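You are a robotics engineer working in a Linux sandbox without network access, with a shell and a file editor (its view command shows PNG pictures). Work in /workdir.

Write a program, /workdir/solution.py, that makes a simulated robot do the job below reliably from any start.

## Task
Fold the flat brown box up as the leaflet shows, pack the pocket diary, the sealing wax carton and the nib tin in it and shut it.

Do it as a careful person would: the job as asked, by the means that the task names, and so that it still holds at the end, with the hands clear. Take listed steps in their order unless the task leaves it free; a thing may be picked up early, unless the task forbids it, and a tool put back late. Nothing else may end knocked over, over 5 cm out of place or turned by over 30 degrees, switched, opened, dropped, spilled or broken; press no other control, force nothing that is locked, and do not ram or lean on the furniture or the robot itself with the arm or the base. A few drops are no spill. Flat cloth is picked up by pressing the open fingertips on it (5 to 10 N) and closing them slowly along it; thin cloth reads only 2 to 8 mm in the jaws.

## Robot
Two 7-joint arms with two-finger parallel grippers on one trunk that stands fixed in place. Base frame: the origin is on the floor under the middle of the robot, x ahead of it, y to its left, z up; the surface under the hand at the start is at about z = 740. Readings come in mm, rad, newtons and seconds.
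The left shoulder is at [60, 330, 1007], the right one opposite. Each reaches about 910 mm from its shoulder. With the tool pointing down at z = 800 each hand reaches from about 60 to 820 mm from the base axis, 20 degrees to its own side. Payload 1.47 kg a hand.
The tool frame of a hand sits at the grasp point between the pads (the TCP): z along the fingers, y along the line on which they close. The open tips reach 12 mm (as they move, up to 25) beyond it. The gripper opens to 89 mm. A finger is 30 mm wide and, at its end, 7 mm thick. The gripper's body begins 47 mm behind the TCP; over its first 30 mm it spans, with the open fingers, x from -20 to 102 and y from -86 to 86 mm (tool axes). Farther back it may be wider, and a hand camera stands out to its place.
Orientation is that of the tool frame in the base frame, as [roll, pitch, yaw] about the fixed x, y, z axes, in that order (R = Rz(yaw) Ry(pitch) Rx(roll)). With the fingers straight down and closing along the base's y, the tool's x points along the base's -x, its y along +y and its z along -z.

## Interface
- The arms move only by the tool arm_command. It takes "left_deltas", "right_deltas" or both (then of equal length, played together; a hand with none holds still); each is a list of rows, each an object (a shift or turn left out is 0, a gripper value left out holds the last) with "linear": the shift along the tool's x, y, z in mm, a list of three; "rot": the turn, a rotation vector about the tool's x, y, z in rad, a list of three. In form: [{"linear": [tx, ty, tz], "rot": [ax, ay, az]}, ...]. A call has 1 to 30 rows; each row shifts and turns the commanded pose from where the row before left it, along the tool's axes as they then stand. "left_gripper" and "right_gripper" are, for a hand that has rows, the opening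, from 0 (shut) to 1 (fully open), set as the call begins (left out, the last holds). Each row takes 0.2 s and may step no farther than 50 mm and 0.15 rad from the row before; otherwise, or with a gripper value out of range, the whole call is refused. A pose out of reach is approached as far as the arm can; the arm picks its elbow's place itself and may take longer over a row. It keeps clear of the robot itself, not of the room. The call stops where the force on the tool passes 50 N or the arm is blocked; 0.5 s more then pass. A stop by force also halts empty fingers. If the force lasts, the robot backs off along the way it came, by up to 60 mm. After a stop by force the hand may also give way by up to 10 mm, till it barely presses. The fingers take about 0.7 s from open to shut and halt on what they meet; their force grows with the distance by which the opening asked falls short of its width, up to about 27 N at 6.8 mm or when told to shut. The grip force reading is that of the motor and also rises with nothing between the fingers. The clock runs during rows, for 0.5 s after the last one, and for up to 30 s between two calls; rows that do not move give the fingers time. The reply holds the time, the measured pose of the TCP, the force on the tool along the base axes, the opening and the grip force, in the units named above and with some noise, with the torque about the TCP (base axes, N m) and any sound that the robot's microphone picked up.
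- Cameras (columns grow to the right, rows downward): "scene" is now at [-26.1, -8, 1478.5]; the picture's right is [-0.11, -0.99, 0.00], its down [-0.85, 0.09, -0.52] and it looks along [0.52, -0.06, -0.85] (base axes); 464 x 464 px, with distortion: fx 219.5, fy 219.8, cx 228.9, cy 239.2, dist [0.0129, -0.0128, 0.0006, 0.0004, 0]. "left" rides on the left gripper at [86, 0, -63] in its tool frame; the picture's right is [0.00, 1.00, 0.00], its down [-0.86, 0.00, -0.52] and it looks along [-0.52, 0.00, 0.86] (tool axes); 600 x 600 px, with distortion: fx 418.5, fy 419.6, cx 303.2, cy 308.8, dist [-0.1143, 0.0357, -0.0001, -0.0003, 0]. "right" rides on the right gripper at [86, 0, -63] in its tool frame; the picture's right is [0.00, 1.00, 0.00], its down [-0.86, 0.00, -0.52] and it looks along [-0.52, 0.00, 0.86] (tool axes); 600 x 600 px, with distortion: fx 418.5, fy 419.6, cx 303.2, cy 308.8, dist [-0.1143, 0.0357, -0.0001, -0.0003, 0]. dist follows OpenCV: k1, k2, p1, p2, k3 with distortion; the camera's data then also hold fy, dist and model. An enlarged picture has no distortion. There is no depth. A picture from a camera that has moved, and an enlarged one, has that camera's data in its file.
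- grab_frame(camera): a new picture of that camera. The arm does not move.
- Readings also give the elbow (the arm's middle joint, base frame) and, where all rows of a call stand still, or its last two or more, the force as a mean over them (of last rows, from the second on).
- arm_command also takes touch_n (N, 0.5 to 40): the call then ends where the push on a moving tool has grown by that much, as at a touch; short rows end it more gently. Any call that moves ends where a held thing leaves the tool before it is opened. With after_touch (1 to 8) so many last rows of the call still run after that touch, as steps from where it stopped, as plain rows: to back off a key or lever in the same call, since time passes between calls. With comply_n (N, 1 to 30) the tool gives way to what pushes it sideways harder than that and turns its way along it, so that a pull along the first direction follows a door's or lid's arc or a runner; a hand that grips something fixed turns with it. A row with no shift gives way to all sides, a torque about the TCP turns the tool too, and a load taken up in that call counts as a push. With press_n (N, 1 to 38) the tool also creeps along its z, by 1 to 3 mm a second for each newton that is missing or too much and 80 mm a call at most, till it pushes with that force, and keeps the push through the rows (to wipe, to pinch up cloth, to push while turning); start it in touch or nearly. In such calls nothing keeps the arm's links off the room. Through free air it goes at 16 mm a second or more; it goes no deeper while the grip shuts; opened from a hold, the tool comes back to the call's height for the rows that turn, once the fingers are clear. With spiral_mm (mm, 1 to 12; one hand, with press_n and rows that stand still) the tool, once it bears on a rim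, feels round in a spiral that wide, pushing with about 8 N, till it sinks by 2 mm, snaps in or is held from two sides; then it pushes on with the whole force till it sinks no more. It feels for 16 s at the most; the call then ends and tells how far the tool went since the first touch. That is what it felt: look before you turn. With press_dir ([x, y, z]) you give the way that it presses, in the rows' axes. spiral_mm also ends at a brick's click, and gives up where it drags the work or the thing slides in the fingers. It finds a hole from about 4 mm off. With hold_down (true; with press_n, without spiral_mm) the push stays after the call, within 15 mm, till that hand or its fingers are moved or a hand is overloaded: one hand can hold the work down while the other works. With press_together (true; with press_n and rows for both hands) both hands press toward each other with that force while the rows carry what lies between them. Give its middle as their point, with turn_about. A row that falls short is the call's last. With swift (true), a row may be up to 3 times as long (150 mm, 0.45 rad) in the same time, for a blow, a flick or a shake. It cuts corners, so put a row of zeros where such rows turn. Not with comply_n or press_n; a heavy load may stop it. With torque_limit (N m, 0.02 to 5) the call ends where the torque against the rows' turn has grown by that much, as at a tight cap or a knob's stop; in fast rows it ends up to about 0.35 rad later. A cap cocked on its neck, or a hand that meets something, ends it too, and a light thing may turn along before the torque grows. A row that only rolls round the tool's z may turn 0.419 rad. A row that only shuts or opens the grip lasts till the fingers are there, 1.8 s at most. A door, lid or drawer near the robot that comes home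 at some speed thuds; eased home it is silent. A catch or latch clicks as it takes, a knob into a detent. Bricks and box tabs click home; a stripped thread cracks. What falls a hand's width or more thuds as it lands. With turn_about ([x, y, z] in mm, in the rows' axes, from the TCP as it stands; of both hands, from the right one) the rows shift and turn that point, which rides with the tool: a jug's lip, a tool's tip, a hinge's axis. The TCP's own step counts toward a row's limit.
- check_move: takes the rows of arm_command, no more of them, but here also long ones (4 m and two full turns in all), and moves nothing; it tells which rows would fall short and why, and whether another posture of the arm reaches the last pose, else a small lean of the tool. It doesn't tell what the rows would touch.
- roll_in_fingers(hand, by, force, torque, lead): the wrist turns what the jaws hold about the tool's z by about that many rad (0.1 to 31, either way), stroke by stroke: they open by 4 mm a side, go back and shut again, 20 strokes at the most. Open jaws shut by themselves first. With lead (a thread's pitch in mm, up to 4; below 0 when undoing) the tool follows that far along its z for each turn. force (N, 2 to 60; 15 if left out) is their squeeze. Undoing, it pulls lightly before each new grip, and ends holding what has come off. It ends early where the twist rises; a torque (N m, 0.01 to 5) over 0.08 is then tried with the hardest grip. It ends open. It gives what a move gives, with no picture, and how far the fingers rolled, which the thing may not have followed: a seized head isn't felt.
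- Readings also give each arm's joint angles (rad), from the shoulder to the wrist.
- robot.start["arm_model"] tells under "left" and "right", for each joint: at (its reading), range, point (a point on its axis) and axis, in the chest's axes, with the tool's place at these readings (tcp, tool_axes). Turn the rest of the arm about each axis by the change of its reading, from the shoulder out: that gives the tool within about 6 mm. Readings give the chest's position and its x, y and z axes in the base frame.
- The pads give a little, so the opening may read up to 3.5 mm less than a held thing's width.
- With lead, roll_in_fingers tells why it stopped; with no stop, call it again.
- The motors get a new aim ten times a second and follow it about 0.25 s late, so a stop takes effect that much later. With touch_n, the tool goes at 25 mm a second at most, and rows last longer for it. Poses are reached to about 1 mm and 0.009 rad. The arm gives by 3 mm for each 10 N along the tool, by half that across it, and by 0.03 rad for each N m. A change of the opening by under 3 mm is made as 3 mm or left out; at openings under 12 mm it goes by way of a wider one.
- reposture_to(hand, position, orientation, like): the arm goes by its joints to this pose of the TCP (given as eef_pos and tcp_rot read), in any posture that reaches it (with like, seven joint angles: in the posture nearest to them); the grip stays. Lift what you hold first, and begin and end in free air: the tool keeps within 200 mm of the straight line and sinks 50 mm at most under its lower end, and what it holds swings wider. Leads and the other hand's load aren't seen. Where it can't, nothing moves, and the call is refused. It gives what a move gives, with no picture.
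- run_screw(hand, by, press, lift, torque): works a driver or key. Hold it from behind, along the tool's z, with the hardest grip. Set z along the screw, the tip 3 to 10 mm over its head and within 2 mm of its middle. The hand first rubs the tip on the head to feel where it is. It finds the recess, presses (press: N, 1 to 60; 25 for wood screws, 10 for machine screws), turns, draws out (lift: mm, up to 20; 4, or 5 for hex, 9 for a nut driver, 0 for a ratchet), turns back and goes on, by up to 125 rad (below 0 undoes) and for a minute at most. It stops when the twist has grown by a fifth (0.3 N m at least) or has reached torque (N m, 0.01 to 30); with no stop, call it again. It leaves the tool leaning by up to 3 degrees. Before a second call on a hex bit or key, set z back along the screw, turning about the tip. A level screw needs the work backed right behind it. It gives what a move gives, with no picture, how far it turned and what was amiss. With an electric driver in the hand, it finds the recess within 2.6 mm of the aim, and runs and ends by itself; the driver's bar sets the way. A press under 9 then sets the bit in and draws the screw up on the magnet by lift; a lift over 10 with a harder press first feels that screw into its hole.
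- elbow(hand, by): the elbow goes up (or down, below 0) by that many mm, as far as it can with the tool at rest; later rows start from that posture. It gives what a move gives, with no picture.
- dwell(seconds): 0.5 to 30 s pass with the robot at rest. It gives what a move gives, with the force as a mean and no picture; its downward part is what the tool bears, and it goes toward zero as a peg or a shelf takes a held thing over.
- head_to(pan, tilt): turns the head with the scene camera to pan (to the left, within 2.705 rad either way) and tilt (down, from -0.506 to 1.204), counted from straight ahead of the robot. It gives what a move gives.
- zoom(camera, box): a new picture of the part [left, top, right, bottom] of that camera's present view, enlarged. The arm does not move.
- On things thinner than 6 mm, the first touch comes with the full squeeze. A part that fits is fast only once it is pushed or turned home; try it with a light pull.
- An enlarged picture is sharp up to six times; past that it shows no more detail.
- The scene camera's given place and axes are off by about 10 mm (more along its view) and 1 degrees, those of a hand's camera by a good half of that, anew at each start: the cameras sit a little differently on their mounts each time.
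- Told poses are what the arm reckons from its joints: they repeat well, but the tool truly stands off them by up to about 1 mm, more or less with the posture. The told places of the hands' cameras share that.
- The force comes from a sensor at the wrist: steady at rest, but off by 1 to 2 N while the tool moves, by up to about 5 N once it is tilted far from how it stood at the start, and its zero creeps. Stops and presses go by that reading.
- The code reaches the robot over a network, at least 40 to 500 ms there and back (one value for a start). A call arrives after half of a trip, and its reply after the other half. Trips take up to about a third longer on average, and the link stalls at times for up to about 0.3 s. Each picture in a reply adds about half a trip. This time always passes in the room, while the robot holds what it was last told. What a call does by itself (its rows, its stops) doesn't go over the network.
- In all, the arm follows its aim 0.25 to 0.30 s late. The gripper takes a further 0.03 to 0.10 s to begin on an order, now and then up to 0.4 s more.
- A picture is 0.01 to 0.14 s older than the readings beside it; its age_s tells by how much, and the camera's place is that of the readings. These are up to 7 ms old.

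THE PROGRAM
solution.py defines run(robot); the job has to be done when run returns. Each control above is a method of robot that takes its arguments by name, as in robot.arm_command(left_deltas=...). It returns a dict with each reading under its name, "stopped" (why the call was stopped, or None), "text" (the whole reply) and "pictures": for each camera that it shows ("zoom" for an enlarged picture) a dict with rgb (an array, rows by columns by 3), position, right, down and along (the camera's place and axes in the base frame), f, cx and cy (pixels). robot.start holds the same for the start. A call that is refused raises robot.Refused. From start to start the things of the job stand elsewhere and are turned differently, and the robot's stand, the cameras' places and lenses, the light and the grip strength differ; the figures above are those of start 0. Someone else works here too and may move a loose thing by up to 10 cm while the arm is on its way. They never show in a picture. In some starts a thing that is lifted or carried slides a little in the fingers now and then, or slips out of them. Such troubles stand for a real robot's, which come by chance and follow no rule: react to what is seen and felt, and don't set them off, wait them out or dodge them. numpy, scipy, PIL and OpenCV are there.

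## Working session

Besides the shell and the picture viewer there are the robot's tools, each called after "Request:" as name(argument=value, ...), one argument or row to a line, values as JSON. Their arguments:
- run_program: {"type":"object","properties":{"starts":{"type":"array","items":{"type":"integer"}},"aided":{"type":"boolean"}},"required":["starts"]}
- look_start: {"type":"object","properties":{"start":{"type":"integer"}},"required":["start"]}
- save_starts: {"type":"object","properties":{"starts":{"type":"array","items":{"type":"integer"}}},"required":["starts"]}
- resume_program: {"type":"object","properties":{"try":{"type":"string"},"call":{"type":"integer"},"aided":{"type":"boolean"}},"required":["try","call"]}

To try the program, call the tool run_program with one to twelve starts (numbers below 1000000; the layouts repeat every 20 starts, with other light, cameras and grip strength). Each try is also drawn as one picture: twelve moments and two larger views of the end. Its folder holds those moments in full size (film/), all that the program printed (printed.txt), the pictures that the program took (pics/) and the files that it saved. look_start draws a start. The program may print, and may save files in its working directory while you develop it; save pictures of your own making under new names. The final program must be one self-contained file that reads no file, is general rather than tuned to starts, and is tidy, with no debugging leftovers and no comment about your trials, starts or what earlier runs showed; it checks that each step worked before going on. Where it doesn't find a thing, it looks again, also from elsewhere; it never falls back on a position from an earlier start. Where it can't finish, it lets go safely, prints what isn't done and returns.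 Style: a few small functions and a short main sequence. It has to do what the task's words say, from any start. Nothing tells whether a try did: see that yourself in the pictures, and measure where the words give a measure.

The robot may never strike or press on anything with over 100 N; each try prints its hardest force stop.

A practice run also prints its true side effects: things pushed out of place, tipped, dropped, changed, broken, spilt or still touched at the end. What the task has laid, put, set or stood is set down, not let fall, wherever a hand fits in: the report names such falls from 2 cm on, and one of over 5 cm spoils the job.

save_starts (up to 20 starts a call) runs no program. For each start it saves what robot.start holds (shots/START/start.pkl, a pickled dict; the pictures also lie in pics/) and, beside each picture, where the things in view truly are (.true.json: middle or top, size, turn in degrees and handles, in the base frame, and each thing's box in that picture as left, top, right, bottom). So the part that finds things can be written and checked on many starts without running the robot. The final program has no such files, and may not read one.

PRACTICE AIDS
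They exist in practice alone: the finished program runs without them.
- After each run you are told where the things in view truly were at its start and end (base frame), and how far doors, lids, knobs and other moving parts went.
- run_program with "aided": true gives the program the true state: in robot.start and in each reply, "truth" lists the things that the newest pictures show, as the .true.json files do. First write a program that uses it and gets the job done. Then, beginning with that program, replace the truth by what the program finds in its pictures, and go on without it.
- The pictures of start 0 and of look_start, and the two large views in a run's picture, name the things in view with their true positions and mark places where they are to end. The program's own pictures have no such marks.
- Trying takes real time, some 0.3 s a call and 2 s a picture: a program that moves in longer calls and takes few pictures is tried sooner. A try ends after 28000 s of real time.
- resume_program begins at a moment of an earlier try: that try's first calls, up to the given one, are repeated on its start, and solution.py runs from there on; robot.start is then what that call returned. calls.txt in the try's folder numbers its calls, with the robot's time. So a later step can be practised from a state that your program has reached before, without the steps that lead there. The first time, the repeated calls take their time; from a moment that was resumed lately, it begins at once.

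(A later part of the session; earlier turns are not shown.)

View /workdir/runs/042_start32/film.png

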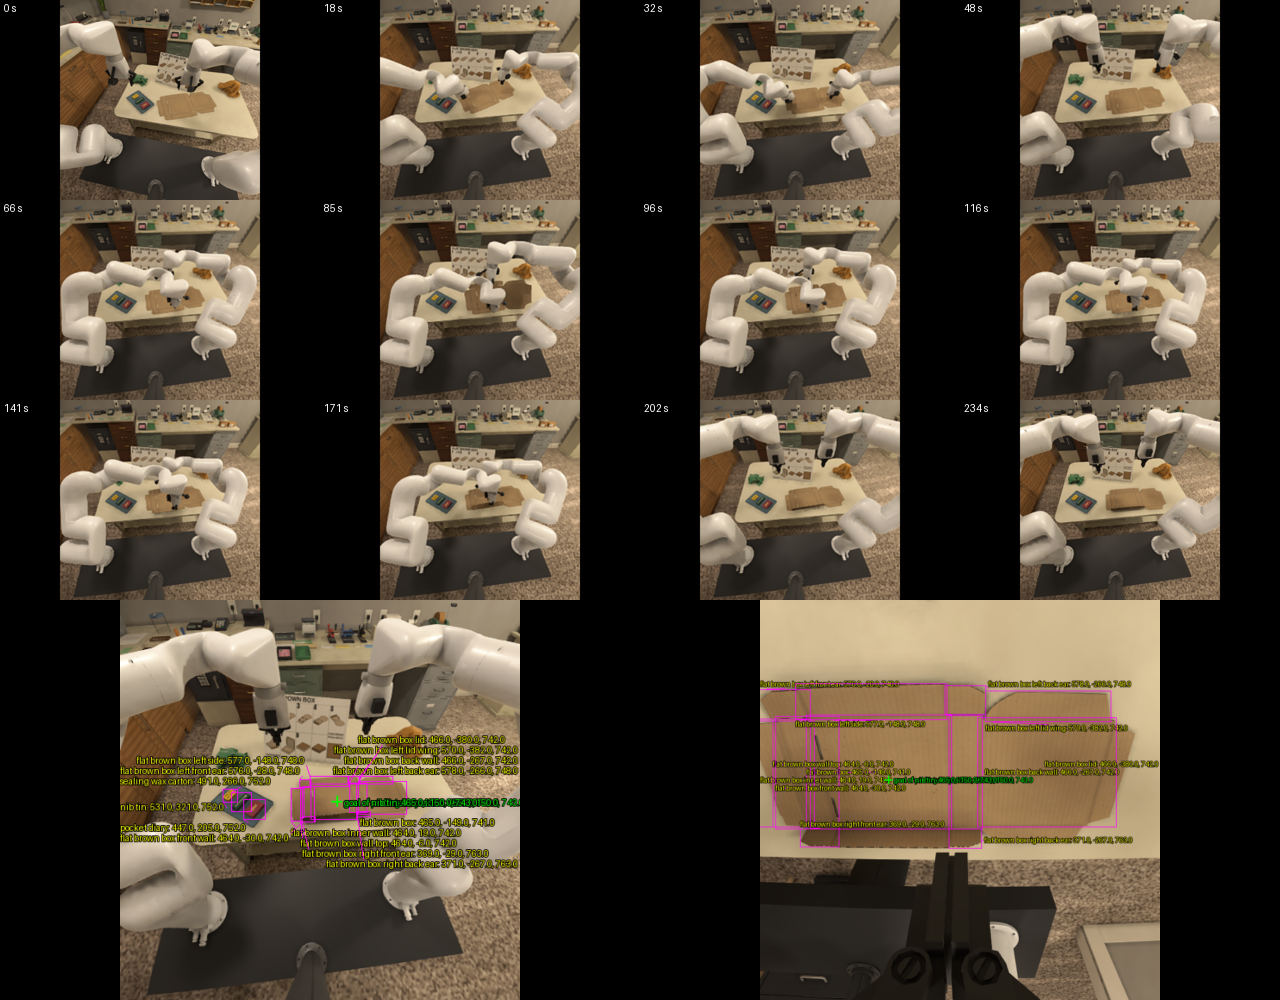

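```bash
cd /workdir && cat p1_head.py p2_arms.py
```

```text
"""Folds the flat mailer box, packs the three things in it and shuts it.

Box frame: origin on the table under the middle of the box's floor, X away from the
robot, Y toward the front wall, z up. A hand's pose is [x, y, z, yaw, lean_x, lean_y]:
the place of its shut fingertips, the heading of the tool's x, and how far the wrist
leans out of the vertical toward x and y. Lengths are in mm and angles in degrees.
"""
from contextlib import suppress

import cv2
import numpy as np
from scipy.optimize import least_squares
from scipy.spatial.transform import Rotation

TABLE = 740.0
TIP = 24.4                      # from the TCP to the end of the shut fingers
OPEN = 88.8
LEFT, RIGHT = "left", "right"
NEAR, FAR = -1, 1
SIDE = {NEAR: "near", FAR: "far"}
ALONG = {LEFT: 360, RIGHT: 0}   # yaws at which the jaws close along the box's Y
ACROSS = {LEFT: 270, RIGHT: 90}  # and along its X
PARK = {LEFT: np.array([540., 60, 1020, 360, 0, 0]), RIGHT: np.array([560., -260, 1030, 0, 0, 0])}
ELBOW_OUT = {LEFT: [-0.44, 0.6, 1.35, 1.47, -0.59, 1.53, 0.89], RIGHT: [-1.09, 0.56, 1.6, 1.66, -0.56, 1.51, 0.55]}
BEST_REACH = (400, -150)
ATTEMPTS = 4

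# name: (length, width, the height at which its colour shows, its place in the box, its test on a view's hue)
THINGS = {
    "pocket diary": (78, 52, 18, (-26, -48), lambda red, yellow: red - yellow > 0.45),
    "sealing wax carton": (90, 30, 15, (-22, 50), lambda red, yellow: (yellow - red > 0.2) & (red < -0.1)),
    "nib tin": (56, 36, 14, (40, 3), lambda red, yellow: (yellow - red > 0.3) & (red > -0.05)),
}


class Trouble(Exception):
    """A step did not go as it should."""


def sind(angle):
    return np.sin(np.radians(angle))


def cosd(angle):
    return np.cos(np.radians(angle))


def turn(axis, angle):
    return Rotation.from_rotvec(np.multiply(axis, angle), degrees=True).as_matrix()


def spin(angle):
    return turn((0, 0, 1), angle)


def attitude(yaw, lean_x, lean_y):
    return turn((-lean_y, lean_x, 0), 1) @ spin(yaw) @ np.diag([1., -1, -1])


def shifted(pose, x=0, y=0, z=0):
    return pose + [x, y, z, 0, 0, 0]


def sweep(start, end, step):
    """Values from start to end, both included, at most a step apart."""
    return np.linspace(start, end, int(np.ceil(abs(end - start) / step)) + 1)


# ---------------------------------------------------------------- arms

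class Arms:
    """Moves the hands through poses, keeping track of what each was last told."""

    def __init__(self, robot):
        self.robot, self.last, self.held = robot, robot.start, {}
        self.aim = {hand: self.pose(hand, PARK[hand][3]) for hand in PARK}

    def pose(self, hand, near_yaw):
        axes = Rotation.from_euler("xyz", self.last[hand + "_tcp_rot"]).as_matrix()
        out = -axes[:2, 2]
        lean = out / max(np.hypot(*out), 1e-9) * np.degrees(np.arctan2(np.hypot(*out), -axes[2, 2]))
        heading = turn((lean[1], -lean[0], 0), 1) @ axes[:, 0]
        yaw = np.degrees(np.arctan2(heading[1], heading[0]))
        yaw += 360 * round((near_yaw - yaw) / 360)
        return np.r_[self.last[hand + "_eef_pos"] + TIP * axes[:, 2], yaw, lean]

    def width(self, hand):
        return self.last[hand + "_width"]

    def force(self, hand):
        return np.array(self.last[hand + "_wrist_force"])

    @staticmethod
    def divide(start, path, step):
        poses = []
        for a, b in zip([start, *path], path):
            d = b - a
            count = int(max(np.linalg.norm(d[:3]) / step, (abs(d[3]) + np.hypot(*d[4:])) / 7.5) - 1e-6) + 1
            poses += list(np.linspace(a, b, count + 1)[1:])
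        return poses

    @staticmethod
    def row(a, b):
        was, now = attitude(*a[3:]), attitude(*b[3:])
        shift = b[:3] - a[:3] - TIP * (now[:, 2] - was[:, 2])
        return {"linear": (was.T @ shift).tolist(), "rot": Rotation.from_matrix(was.T @ now).as_rotvec().tolist()}

    def settle(self, hand, poses, stopped):
        """Notes where the next rows begin: at the last pose, unless the hand was stopped or has fallen short of it."""
        pose = self.pose(hand, poses[len(poses) // 2][3])
        off = abs(poses[-1] - pose)
        arrived = off[3:].max() < 2.5 and off[:3].max() < (25 if np.linalg.norm(self.force(hand)) > 2.5 else 7)
        self.aim[hand] = poses[-1] if arrived and not stopped else pose
        return off[:3].max()

    def play(self, paths, widths, step=40, **options):
        """Runs each hand's path, all at once; tells whether a touch ended it."""
        todo = {hand: self.divide(self.aim[hand], path, step) for hand, path in paths.items()}
        grips = {hand + "_gripper": w / OPEN for hand, w in widths.items() if w is not None}
        self.held = {hand: width for hand, width in self.held.items() if widths.get(hand) is None}
        count = max(map(len, todo.values()))
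        todo = {hand: poses + poses[-1:] * (count - len(poses)) for hand, poses in todo.items()}
        for first in range(0, count, 30):
            part = {hand: [self.aim[hand], *poses[first:first + 30]] for hand, poses in todo.items()}
            rows = {hand + "_deltas": list(map(self.row, poses, poses[1:])) for hand, poses in part.items()}
            self.last = self.robot.arm_command(**rows, **grips, **options)
            why = self.last["stopped"]
            short = max(self.settle(hand, poses, why or "press_n" in options) for hand, poses in part.items())
            if any(self.width(hand) < width / 2 for hand, width in self.held.items()):
                raise Trouble("what was held has slipped out of the fingers")
            if why and "held thing" in why:
                done = first + (int(why.split()[3].strip(":")) if "in row" in why else 30) - 1
                return self.play({h: p[min(done, count - 1):] for h, p in todo.items()}, widths, step, **options)
            if why and "touch_n" in options and "changed by as much" in why:
                return True
            if why or short > 40:
                raise Trouble(why or "an arm does not get where it should")
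        return False

    def move(self, hand, *path, width=None, step=40, **options):
        return self.play({hand: path}, {hand: width}, step, **options)

    def grip(self, hand, width):
        self.move(hand, self.aim[hand], self.aim[hand], width=width)

    def grasp(self, hand, least=1, most=6):
        """Shuts the jaws on something of a known thickness, by default one layer of card."""
        self.grip(hand, 0)
        self.held[hand] = self.width(hand)
        if not least < self.width(hand) < most:
            raise Trouble(f"the {hand} jaws read {self.width(hand)} mm, not {least} to {most}")

    def wait(self, seconds):
        self.last = self.robot.dwell(seconds=seconds)

    def touch(self, hand, pose, newtons=3):
        """Comes down on whatever is at the pose."""
        self.move(hand, shifted(pose, z=12), step=15)
        if not self.move(hand, shifted(pose, z=-12), step=2, touch_n=newtons):
            raise Trouble(f"the {hand} hand touched nothing")

    def pin(self, hand, pose, newtons):
        """Holds the work down at the pose until that hand moves again."""
        self.touch(hand, pose)
        for push in [newtons] if newtons <= 20 else [0.6 * newtons, newtons]:
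            down = -attitude(*self.aim[hand][3:])[2]
            self.move(hand, *[self.aim[hand]] * 4, press_n=push, hold_down=True, press_dir=down.tolist())

    def lift(self, hand, x=0, y=0, z=60):
        """Eases off what the hand presses on, then rises."""
        self.move(hand, shifted(self.aim[hand], 0.3 * x, 0.3 * y, 21), step=3)
        self.move(hand, shifted(self.aim[hand], 0.7 * x, 0.7 * y, z - 21))

    def let_go(self):
        """Sets down or releases whatever is held, and draws the hands back."""
        for hand in list(self.held):
            del self.held[hand]
            if self.width(hand) > 15:
                self.move(hand, np.r_[self.aim[hand][:2], TABLE, self.aim[hand][3:]], step=3, touch_n=3)
            self.grip(hand, min(self.width(hand) + 16, OPEN))
        for hand in PARK:
            if self.aim[hand][2] < TABLE + 250:
                back = shifted(self.aim[hand], *-80 * attitude(*self.aim[hand][3:])[:, 2])
                self.move(hand, back, shifted(back, z=50), step=10)

    def park(self, hands=(RIGHT, LEFT)):
        """Raises the hands to where their cameras overlook the table, elbows out."""
        self.play({h: [np.r_[self.aim[h][:2], max(self.aim[h][2], TABLE + 140), self.aim[h][3:]], PARK[h]]
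                   for h in hands}, {h: 0 for h in hands})
        for hand in hands:
            if np.abs(np.subtract(self.last[hand + "_joint angles"], ELBOW_OUT[hand])).max() > 0.15:
                self.repose(hand)
            self.aim[hand] = self.pose(hand, PARK[hand][3])

    def repose(self, hand):
        axes = attitude(*PARK[hand][3:])
        with suppress(self.robot.Refused):
            self.last = self.robot.reposture_to(
                hand=hand, position=(PARK[hand][:3] - TIP * axes[:, 2]).tolist(),
                orientation=Rotation.from_matrix(axes).as_euler("xyz").tolist(), like=ELBOW_OUT[hand])
            self.aim[hand] = PARK[hand]
```

```bash
cd /workdir && cat p4_steps.py p5_main.py
```

```text
# ---------------------------------------------------------------- folding

def hover(arms, box, left=None, right=None):
    """Brings the hands, each given as (pose, opening), over their poses, and sees that the box is still there."""
    goals = {hand: goal for hand, goal in ((LEFT, left), (RIGHT, right)) if goal is not None}
    arms.play({hand: [shifted(pose, z=110), shifted(pose, z=70)] for hand, (pose, _) in goals.items()},
              {hand: width for hand, (_, width) in goals.items()})
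    box.check_unmoved()


def hold_down(arms, box, hand, pose, newtons):
    arms.pin(hand, pose, newtons)
    box.check_unmoved()


def swing(point, hinge_y, angle):
    """A point of the box frame after a turn about a crease that runs along X on the table."""
    hinge = np.array([0, hinge_y, 1.5])
    return hinge + turn((1, 0, 0), angle) @ (point - hinge)


def slide_blank(arms, box):
    """Draws the blank under both hands to where they can work on it; the hand that goes farther presses harder."""
    fingers = lambda: {LEFT: box.at(0, 140, 8, ALONG[LEFT], (-14, 14)), RIGHT: box.at(0, -230, 3, ALONG[RIGHT])}
    hover(arms, box, **{hand: (pose, 0) for hand, pose in fingers().items()})
    for hand, pose in fingers().items():
        arms.touch(hand, pose)
    stations = []
    for box.state[:3] in np.linspace(box.state[:3], box.home, 25):
        stations.append(fingers())
    travel = {hand: np.linalg.norm(stations[-1][hand][:2] - stations[0][hand][:2]) for hand in PARK}
    depth = {hand: max(2, most * travel[hand] / max(travel.values())) for hand, most in ((LEFT, 11), (RIGHT, 7))}
    sunk = {hand: arms.aim[hand][2] - stations[0][hand][2] - depth[hand] for hand in PARK}
    arms.play({hand: [shifted(station[hand], z=sunk[hand]) for station in stations] for hand in PARK}, {})
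    arms.play({hand: [shifted(arms.aim[hand], z=24)] for hand in PARK}, {}, step=5)


def crease_side(arms, box, side):
    """Pins a side wall and tilts the blank up by its opposite edge, so that the crease gives."""
    holder, lifter = (LEFT, RIGHT) if side == NEAR else (RIGHT, LEFT)
    edge = lambda x, z: box.at(-side * x, -20, z, ACROSS[lifter], (-4 * side, 0), 60)
    pin = box.at(side * 103, -20, 3, ACROSS[holder], (12 * side, 0))
    hover(arms, box, **{holder: (pin, 0), lifter: (edge(146, 0), 60)})
    hold_down(arms, box, holder, pin, 20)
    arms.touch(lifter, edge(146, 0), 2)
    floor = arms.aim[lifter][2] - edge(146, 0)[2] - 1.6
    raised = 55 * sind(box.fold(SIDE[-side] + " side"))
    x = 130 - 0.3 * raised
    arms.move(lifter, edge(x, floor), step=6)
    x -= 0.8 * np.clip(8 + side * arms.force(lifter)[0], -5, 5)
    reach = x + 91.5
    arc = lambda a: edge(reach * cosd(a) - raised * sind(a) - 91.5, floor + reach * sind(a) + raised * (cosd(a) - 1))
    arms.move(lifter, arc(0), step=6)
    arms.move(lifter, *map(arc, sweep(3, 48, 3)))
    arms.wait(5)
    arms.move(lifter, *map(arc, sweep(45, 15, 3)))
    arms.move(lifter, shifted(arms.aim[lifter], x=-25 * side), step=8)
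    arms.move(lifter, shifted(arms.aim[lifter], x=-10 * side, z=30))
    arms.lift(holder)


def fold_side(arms, box, side):
    """Pushes a creased side wall well past upright, so that it springs back to nearly so."""
    holder, pusher = (LEFT, RIGHT) if side == FAR else (RIGHT, LEFT)
    pad = lambda x, z: box.at(side * x, -20, z, ACROSS[pusher], (4 * side, 0), 45)
    pin = box.at(-side * 45, -20, 3, ACROSS[holder], (-22 * side, 0))
    hover(arms, box, **{holder: (pin, 0), pusher: (pad(146, 0), 45)})
    hold_down(arms, box, holder, pin, 22)
    arms.move(pusher, pad(146, 2), step=12)
    arms.move(pusher, pad(126, 2), pad(118, 9), pad(110, 16), pad(100, 22), pad(90, 24), pad(78, 24), pad(64, 19),
              pad(61.5, 13.5), step=4)
    arms.wait(20)
    arms.move(pusher, pad(85, 28), pad(112, 28), pad(115, 80), step=12)
    arms.lift(holder)


def fold_ears(arms, box, end):
    """Swings both ears in at the front (end 1) or at the back (end -1)."""
    holder, pusher = (RIGHT, LEFT) if end > 0 else (LEFT, RIGHT)
    arc = lambda side, a, z=9, r=37: box.at(side * (95 - r * sind(a)), end * (93.3 + r * cosd(a)), z, ALONG[pusher])
    pin = box.at(0, -end * 55, 1, ALONG[holder])
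    hover(arms, box, **{holder: (pin, 50), pusher: (arc(NEAR, -55, r=45), 0)})
    hold_down(arms, box, holder, pin, 14)
    for side in (NEAR, FAR):
        arms.move(pusher, arc(side, -55, 80, 45))
        arms.move(pusher, arc(side, -55, 9, 45), step=12)
        arms.move(pusher, *[arc(side, a) for a in sweep(-40, 113, 8)])
        arms.wait(1.5)
        arms.move(pusher, *[arc(side, a) for a in sweep(113, 40, 18)], arc(side, 35, 80))
    arms.lift(holder)


def side_grip(box, hand, hinge_y=0, tilt=0):
    """Where a hand holds its side wall, with the box tilted about a crease."""
    point, lean = ((-91.5, 0, 24), 48) if hand == LEFT else ((91.5, -35, 22), -25)
    return box.at(*swing(point, hinge_y, tilt), ACROSS[hand], (0, lean - tilt))


def take_side(arms, box, hand):
    arms.move(hand, side_grip(box, hand), step=12)
    arms.grasp(hand)
    box.check_unmoved()


def leave_side(arms, hand):
    arms.grip(hand, 45)
    arms.move(hand, shifted(arms.aim[hand], z=70))


def drag_box(arms, box):
    """Draws the box back to the work place by a side wall."""
    hover(arms, box, left=(side_grip(box, LEFT), 40))
    take_side(arms, box, LEFT)
    box.state[:3] = box.home
    arms.move(LEFT, side_grip(box, LEFT), step=8)
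    leave_side(arms, LEFT)


def crease_front(arms, box):
    """Pins the front wall and tilts the box over it."""
    pin = box.at(0, 108, 3, ALONG[LEFT], (0, 20))
    hover(arms, box, (pin, 0), (side_grip(box, RIGHT), 50))
    hold_down(arms, box, LEFT, pin, 20)
    take_side(arms, box, RIGHT)
    arms.move(RIGHT, *[side_grip(box, RIGHT, 96.5, -a) for a in sweep(0, 48, 4)])
    arms.wait(4)
    arms.move(RIGHT, *[side_grip(box, RIGHT, 96.5, -a) for a in sweep(48, 16, 4)])
    arms.lift(LEFT)
    arms.move(RIGHT, *[side_grip(box, RIGHT, 96.5, -a) for a in sweep(12, 0, 4)])
    leave_side(arms, RIGHT)


def roll_front(arms, box):
    """Raises the front wall, rolls its inner half over the ears and presses the tabs home."""
    pad = lambda y, z, width=0, lean=0: box.at(0, y, z, ALONG[LEFT], (0, lean), width)

    def ramp(a):
        lean = np.interp(a, (25, 70), (25, 0))
        up = np.interp(a, (14, 45, 90), (14, 22, 25))
        return pad(96.5 + 96 * cosd(a) - up * sind(lean) + 13 * cosd(lean),
                   1.5 + 96 * sind(a) - up * cosd(lean) - 13 * sind(lean), 0, lean)

    hover(arms, box, right=(side_grip(box, RIGHT), 50))
    take_side(arms, box, RIGHT)
    box.look({"far side": 89})
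    hover(arms, box, left=(shifted(ramp(14), y=6), 0))
    arms.move(LEFT, shifted(ramp(14), y=6), step=12)
    arms.move(LEFT, *map(ramp, sweep(14, 90, 8)), step=10)
    arms.move(LEFT, pad(92, 70), pad(83, 64), pad(74, 61, 0, -3), pad(66, 54, 0, -6), pad(60, 45, 0, -10),
              pad(59, 42, 0, -12), step=3)
    for width in (14, 24, 34, 44, 54):
        arms.move(LEFT, pad(59, 42, width, -12), width=width)
    for y, z, width in ((58, 34, 54), (60, 28, 46), (63, 23, 38), (66, 14, 36), (67, 8, 33), (70, 6, 30)):
        arms.move(LEFT, pad(y, z, width), pad(y, z, width), width=width, step=5)
    pinch = lambda z, lean=0: box.at(0, 91, z, ALONG[LEFT], (0, lean))
    for lean in (0, 6, 10, 14):
        arms.move(LEFT, pinch(5, lean), pinch(5, lean), pinch(5), width=0, step=4)
        arms.wait(3)
        if arms.width(LEFT) < 11:
            break
    if not 6 < arms.width(LEFT) < 11:
        raise Trouble(f"the rolled front wall is {arms.width(LEFT)} mm thick")
    arms.grip(LEFT, 28)
    arms.move(LEFT, pinch(70), step=20)
    arms.grip(LEFT, 0)
    arms.pin(LEFT, pinch(46), 25)
    arms.lift(LEFT)
    leave_side(arms, RIGHT)


def crease_back(arms, box):
    """Pins the back wall and tilts the box over it."""
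    pin = box.at(12, -110, 12, ACROSS[RIGHT], (0, -35))
    hover(arms, box, (side_grip(box, LEFT), 40), (pin, 0))
    hold_down(arms, box, RIGHT, pin, 20)
    take_side(arms, box, LEFT)
    arms.move(LEFT, *[side_grip(box, LEFT, -96.5, a) for a in sweep(0, 60, 4)])
    arms.wait(4)
    arms.move(LEFT, *[side_grip(box, LEFT, -96.5, a) for a in sweep(60, 24, 4)])
    arms.lift(RIGHT, y=-50, z=140)
    arms.move(LEFT, *[side_grip(box, LEFT, -96.5, a) for a in sweep(20, 0, 4)])
    leave_side(arms, LEFT)


def on_lid(box, slope, x, out, off=0, yaw=0, twist=0):
    """A pose with the fingers lying along the open lid, `out` from the back wall's foot and `off` its face."""
    return box.at(*swing((x, -96.5 - out, 1.5 + off), -96.5, -slope), yaw, (0, slope + twist - 90))


def face_lid(arms, box, x=0):
    """The left hand steadies the box, and the right comes round to the lid's free end."""
    slope = box.fold("back wall")
    hover(arms, box, left=(side_grip(box, LEFT), 40))
    take_side(arms, box, LEFT)
    arms.move(RIGHT, box.at(0, -345, 280, 0, (0, -45)), on_lid(box, slope, x, 290), width=70)
    return slope


def raise_back(arms, box):
    """Swings the lid upright by its flap, which sets the back wall's crease."""
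    slope = face_lid(arms, box)
    arms.move(RIGHT, on_lid(box, slope, 0, 233), step=15)
    arms.grasp(RIGHT)
    arms.move(RIGHT, *[on_lid(box, a, 0, 233) for a in sweep(slope, 91, 4)])
    arms.wait(8)
    arms.move(RIGHT, *[on_lid(box, a, 0, 233) for a in sweep(88, 44, 4)])
    arms.grip(RIGHT, 70)
    arms.move(RIGHT, on_lid(box, 44, 0, 290), box.at(0, -310, 280, 0, (0, -45)))
    leave_side(arms, LEFT)


def twist(arms, arc, start, end, back):
    """Grips a flap, turns it about its crease and lets it come back to rest."""
    arms.move(RIGHT, arc(start), step=15)
    arms.grasp(RIGHT)
    arms.move(RIGHT, *map(arc, sweep(start, end, 6)))
    arms.wait(3)
    arms.move(RIGHT, *map(arc, sweep(end, back, 6)))
    arms.grip(RIGHT, 28)


def crease_lid(arms, box):
    """Bends up the lid's two wings and its flap."""
    slope = face_lid(arms, box)
    for side in (FAR, NEAR):
        wing = lambda a, out=191: on_lid(box, slope, side * (86.5 + 20 * cosd(a)), out, 20 * sind(a), side * a)
        if (start := box.fold(SIDE[side] + " wing")) < 30:
            arms.move(RIGHT, wing(start, 290), width=60)
            twist(arms, wing, start, 78, 42)
            arms.move(RIGHT, wing(42, 290))
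    flap = lambda a, out=7: on_lid(box, slope, 0, 226 + out * cosd(a), out * sind(a), 0, a)
    if (start := box.fold("flap")) < 45:
        arms.move(RIGHT, flap(start, 64), width=60)
        twist(arms, flap, start, 110, 60)
        arms.move(RIGHT, flap(60, 70))
    arms.move(RIGHT, box.at(0, -310, 290, 0, (0, -15)))
    leave_side(arms, LEFT)


def fold_wings(arms, box):
    """Presses the lid to the table and lays each wing over, so that it springs back to upright."""
    slope = box.fold("back wall")
    press = lambda a, off: box.at(*swing((0, -181.5, 1.5 + off), -96.5, -a), ALONG[LEFT], (0, 35))
    finger = lambda side, x, z: box.at(side * (x + 16), -250, z, ALONG[RIGHT], (0, -15))
    arms.play({LEFT: [press(slope, 90), press(slope, 45)], RIGHT: [finger(FAR, 125, 230)]}, {})
    box.check_unmoved()
    arms.move(LEFT, *[press(a, 8) for a in sweep(slope, 7, 4)], step=10)
    arms.pin(LEFT, press(0, 2), 20)
    for side in (FAR, NEAR):
        arms.move(RIGHT, finger(side, 125, 90))
        arms.move(RIGHT, finger(side, 125, 8), step=15)
        arms.move(RIGHT, *[finger(side, 88 + 36 * cosd(a), 36 * sind(a) - 14) for a in sweep(45, 90, 15)],
                  *[finger(side, 86.5 + 27 * cosd(a), 1.5 + 27 * sind(a)) for a in sweep(105, 168, 13)], step=4)
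        arms.wait(2)
        arms.move(RIGHT, finger(side, 62, 18), finger(side, 85, 32), finger(side, 100, 40), finger(side, 100, 90), step=10)
    arms.move(RIGHT, finger(NEAR, 100, 240))
    arms.move(LEFT, *[press(a, 8) for a in sweep(4, 40, 4)], step=4)
    arms.move(LEFT, press(40, 60))


def lower_lid(arms, box):
    """Swings the lid over until its wings have entered between the side walls."""
    slope = box.fold("back wall")
    behind = lambda a, off, out, lean: box.at(*swing((0, -96.5 - out, 1.5 + off), -96.5, -a), 0, (0, lean))
    on_top = lambda a, off, out, lean: box.at(0, -96.5 + out * cosd(a) - off * sind(a),
                                              44.5 + out * sind(a) + off * cosd(a), 0, (0, lean))
    pin = box.at(0, 84, 47, ALONG[LEFT], (0, 54))
    arms.play({LEFT: [shifted(pin, z=70), shifted(pin, z=30)],
               RIGHT: [box.at(0, -375, 280, 0, (0, -30)), box.at(0, -375, 130, 0, (0, -55))]}, {})
    box.check_unmoved()
    hold_down(arms, box, LEFT, pin, 18)
    arms.move(RIGHT, behind(slope, -35, 270, -55), behind(slope, -35, 200, -55))
    arms.move(RIGHT, *[behind(a, -14, 200, np.interp(a, (40, 90), (-55, -30))) for a in sweep(slope, 88, 4)], step=15)
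    arms.move(RIGHT, *[on_top(a, np.interp(a, (24, 75, 90), (3, 6, 9)), np.interp(a, (24, 90), (110, 155)),
                              np.interp(a, (24, 90), (-20, -30))) for a in sweep(90, 24, 2)], step=15)
    arms.lift(LEFT, y=70, z=45)


def shut_lid(arms, box):
    """Lowers the lid, hooks its flap in behind the front wall and presses it home."""
    claw = lambda y, z, lean: box.at(0, y, z, ALONG[LEFT], (0, lean), 35)
    stop = lambda y, z: box.at(0, y, z, ALONG[RIGHT], (0, -20))
    lower_lid(arms, box)
    arms.move(LEFT, claw(130, 150, 24), width=35)
    arms.move(LEFT, claw(68, 130, 24), claw(68, 96, 24), step=10)
    arms.move(RIGHT, stop(-40, 130), stop(-135, 80), stop(-125, 32), stop(-107, 32), step=20)
    box.look({"back wall": 90, "lid": 72, "near back ear": 90, "far back ear": 90})
    arms.move(LEFT, claw(62, 91, 28), claw(56, 86, 33), claw(49, 80, 38), claw(48, 74, 34), claw(49, 69, 30),
              claw(53, 65, 22), claw(56, 60, 14), claw(58, 54, 4), claw(58, 49, -4), claw(58, 46, -9), step=2)
    arms.wait(2)
    arms.lift(LEFT)
    arms.move(RIGHT, stop(-135, 40), stop(-160, 110))


# ---------------------------------------------------------------- packing

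def search(arms, box, name):
    """Where a thing lies: looks beside the box, into it, and then from other places."""
    def views():
        yield box.enlarge(box.at(0, 380, 0))
        yield from box.views()
        for x, y in ((0, 220), (-180, 220), (-180, 0)):
            arms.move(LEFT, shifted(PARK[LEFT], x, y, -40), width=OPEN)
            yield box.grab(LEFT)

    for view in views():
        if (place := view.spot(name)) is not None:
            return place
    raise Trouble(f"the {name} is not to be seen")


def close_in(arms, box, name):
    """Follows a thing with the hand's camera until two views agree; gives the pose in which to grip it."""
    place, yaw = search(arms, box, name), 340
    for _ in range(ATTEMPTS):
        yaw += (place[2] - yaw + 90) % 180 - 90
        arms.move(LEFT, np.r_[place[:2] + 30 * spin(yaw)[:2, 0], TABLE + 125, yaw, 0, 0], width=OPEN)
        earlier, place = place, box.grab(LEFT).spot(name)
        if place is None:
            break
        twist = (place[2] - yaw + 90) % 180 - 90
        if np.hypot(*(place - earlier)[:2]) < 6 and abs(twist) < 5:
            return np.r_[place[:2], TABLE + 8, yaw + twist, 0, 0]
    raise Trouble(f"the {name} is not where it seemed to be")


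def lies_inside(box, name, place):
    length, width = THINGS[name][:2]
    reach = abs(spin(place[2] - box.state[2])[:2, :2]) @ [length, width] / 2
    return max(abs(box.local(place)) + reach) < 82


def pack(arms, box, name):
    """Carries a thing to its place on the box's floor, no higher than it has to."""
    _, width, _, place, _ = THINGS[name]
    arms.move(RIGHT, shifted(PARK[RIGHT], y=-160))
    pick = close_in(arms, box, name)
    arms.move(LEFT, shifted(pick, z=60), width=width + 18)
    if arms.move(LEFT, pick, step=5, touch_n=6):
        raise Trouble(f"something is in the way of the fingers at the {name}")
    if (now := box.grab(LEFT).spot(name)) is not None and np.hypot(*(now[:2] - pick[:2])) > 15:
        raise Trouble(f"the {name} has been moved")
    arms.grasp(LEFT, width - 5, width + 4)
    spot = box.at(*place, 7, ALONG[LEFT])
    height = lambda pose: np.interp(max(abs(box.local(pose))), (150, 185), (50, 25))
    arms.move(LEFT, *[shifted(pose, z=height(pose)) for pose in np.linspace(pick, spot, 16)], step=25)
    box.check_unmoved()
    arms.move(LEFT, shifted(spot, z=-10), step=3, touch_n=3)
    arms.grip(LEFT, width + 10)
    arms.move(LEFT, shifted(spot, z=70), step=15)
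    arms.park([LEFT])
    if not lies_inside(box, name, search(arms, box, name)):
        raise Trouble(f"the {name} does not lie well in the box")


# ---------------------------------------------------------------- the job

def survey(arms, box):
    """Views the blank from more sides, to learn how the cameras truly sit."""
    views = []
    for hand, poses in {RIGHT: [(0, 20, 290, 90), (0, -200, 290, -90)], LEFT: [(60, 150, 130, 360)]}.items():
        for pose in poses:
            arms.move(hand, box.at(*pose))
            views.append(box.grab(hand))
        arms.park([hand])
    box.check_unmoved()
    box.calibrate(views)


def both(name, *angles):
    return {f"{side} {name}": angles for side in SIDE.values()}


# (what is to be done, the step, its arguments, {crease: (the angle it usually leaves, the least that will do)})
PLAN = [
    ("survey the blank", survey, (), {}),
    ("crease the near side", crease_side, (NEAR,), {"near side": (16, 10)}),
    ("crease the far side", crease_side, (FAR,), {"far side": (16, 10)}),
    ("raise the near side", fold_side, (NEAR,), {"near side": (82, 70)}),
    ("raise the far side", fold_side, (FAR,), {"far side": (82, 70)}),
    ("fold the front ears in", fold_ears, (1,), both("front ear", 79, 60)),
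    ("fold the back ears in", fold_ears, (-1,), both("back ear", 79, 60)),
    ("crease the front wall", crease_front, (), {"front wall": (18, 11)}),
    ("roll the front wall over and lock it", roll_front, (), {
        "front wall": (89, 80), "wall top": (86, 70), "inner wall": (93, 75),
        **both("side", 89, 75), **both("front ear", 90, 0)}),
    ("crease the back wall", crease_back, (), {"back wall": (18, 11)}),
    ("raise the back wall", raise_back, (), {"back wall": (33, 24), "lid": (4, -10)}),
    ("crease the lid's wings and flap", crease_lid, (), {**both("wing", 42, 30), "flap": (60, 45)}),
    ("fold the lid's wings in", fold_wings, (), {**both("wing", 93, 78), "back wall": (29, 0), "lid": (0, -10)}),
    *[(f"pack the {name}", pack, (name,), {}) for name in THINGS],
    ("shut the lid", shut_lid, (), {"back wall": (88, 80), "lid": (92, 85), "flap": (87, 0)}),
]


def prepare(arms, box):
    """Clears the view, finds the blank and picks the place to work in."""
    for hand in (RIGHT, LEFT):
        arms.repose(hand)
    arms.park()
    box.locate()
    box.calibrate()
    box.home = np.r_[box.work_place(), 0]


def bring(arms, box):
    """Puts the box in the work place, unless it is there; a locked box needs less room."""
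    leeway = 15 if box.fold("wall top") < 45 else 45
    for _ in range(ATTEMPTS):
        off = box.state[:3] - box.home
        if max(np.hypot(*off[:2]), 3 * abs(off[2])) < leeway:
            return
        (slide_blank if box.fold("near side") < 60 else drag_box)(arms, box)
        arms.park()
        box.look()


def carry_out(arms, box, step, arguments, folds):
    """Repeats a step until it is seen to have worked."""
    for _ in range(ATTEMPTS):
        try:
            bring(arms, box)
            step(arms, box, *arguments)
            worked = True
        except (Trouble, arms.robot.Refused) as trouble:
            print(f"Letting go and looking again: {trouble}")
            arms.let_go()
            worked = False
        arms.park()
        box.look({name: usual for name, (usual, _) in folds.items()})
        if all(box.fold(name) > least for name, (_, least) in folds.items()) if folds else worked:
            return
    raise Trouble(f"{ATTEMPTS} attempts failed")


def run(robot):
    arms, box, todo = Arms(robot), Box(robot), list(PLAN)
    try:
        prepare(arms, box)
        while todo:
            carry_out(arms, box, *todo[0][1:])
            del todo[0]
        print("The box is folded, packed and shut.")
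    except (Trouble, robot.Refused) as trouble:
        with suppress(Trouble, robot.Refused):
            arms.let_go()
            arms.park()
        print(f"Stopped: {trouble}. Not done: {'; '.join(task for task, *_ in todo)}.")
```

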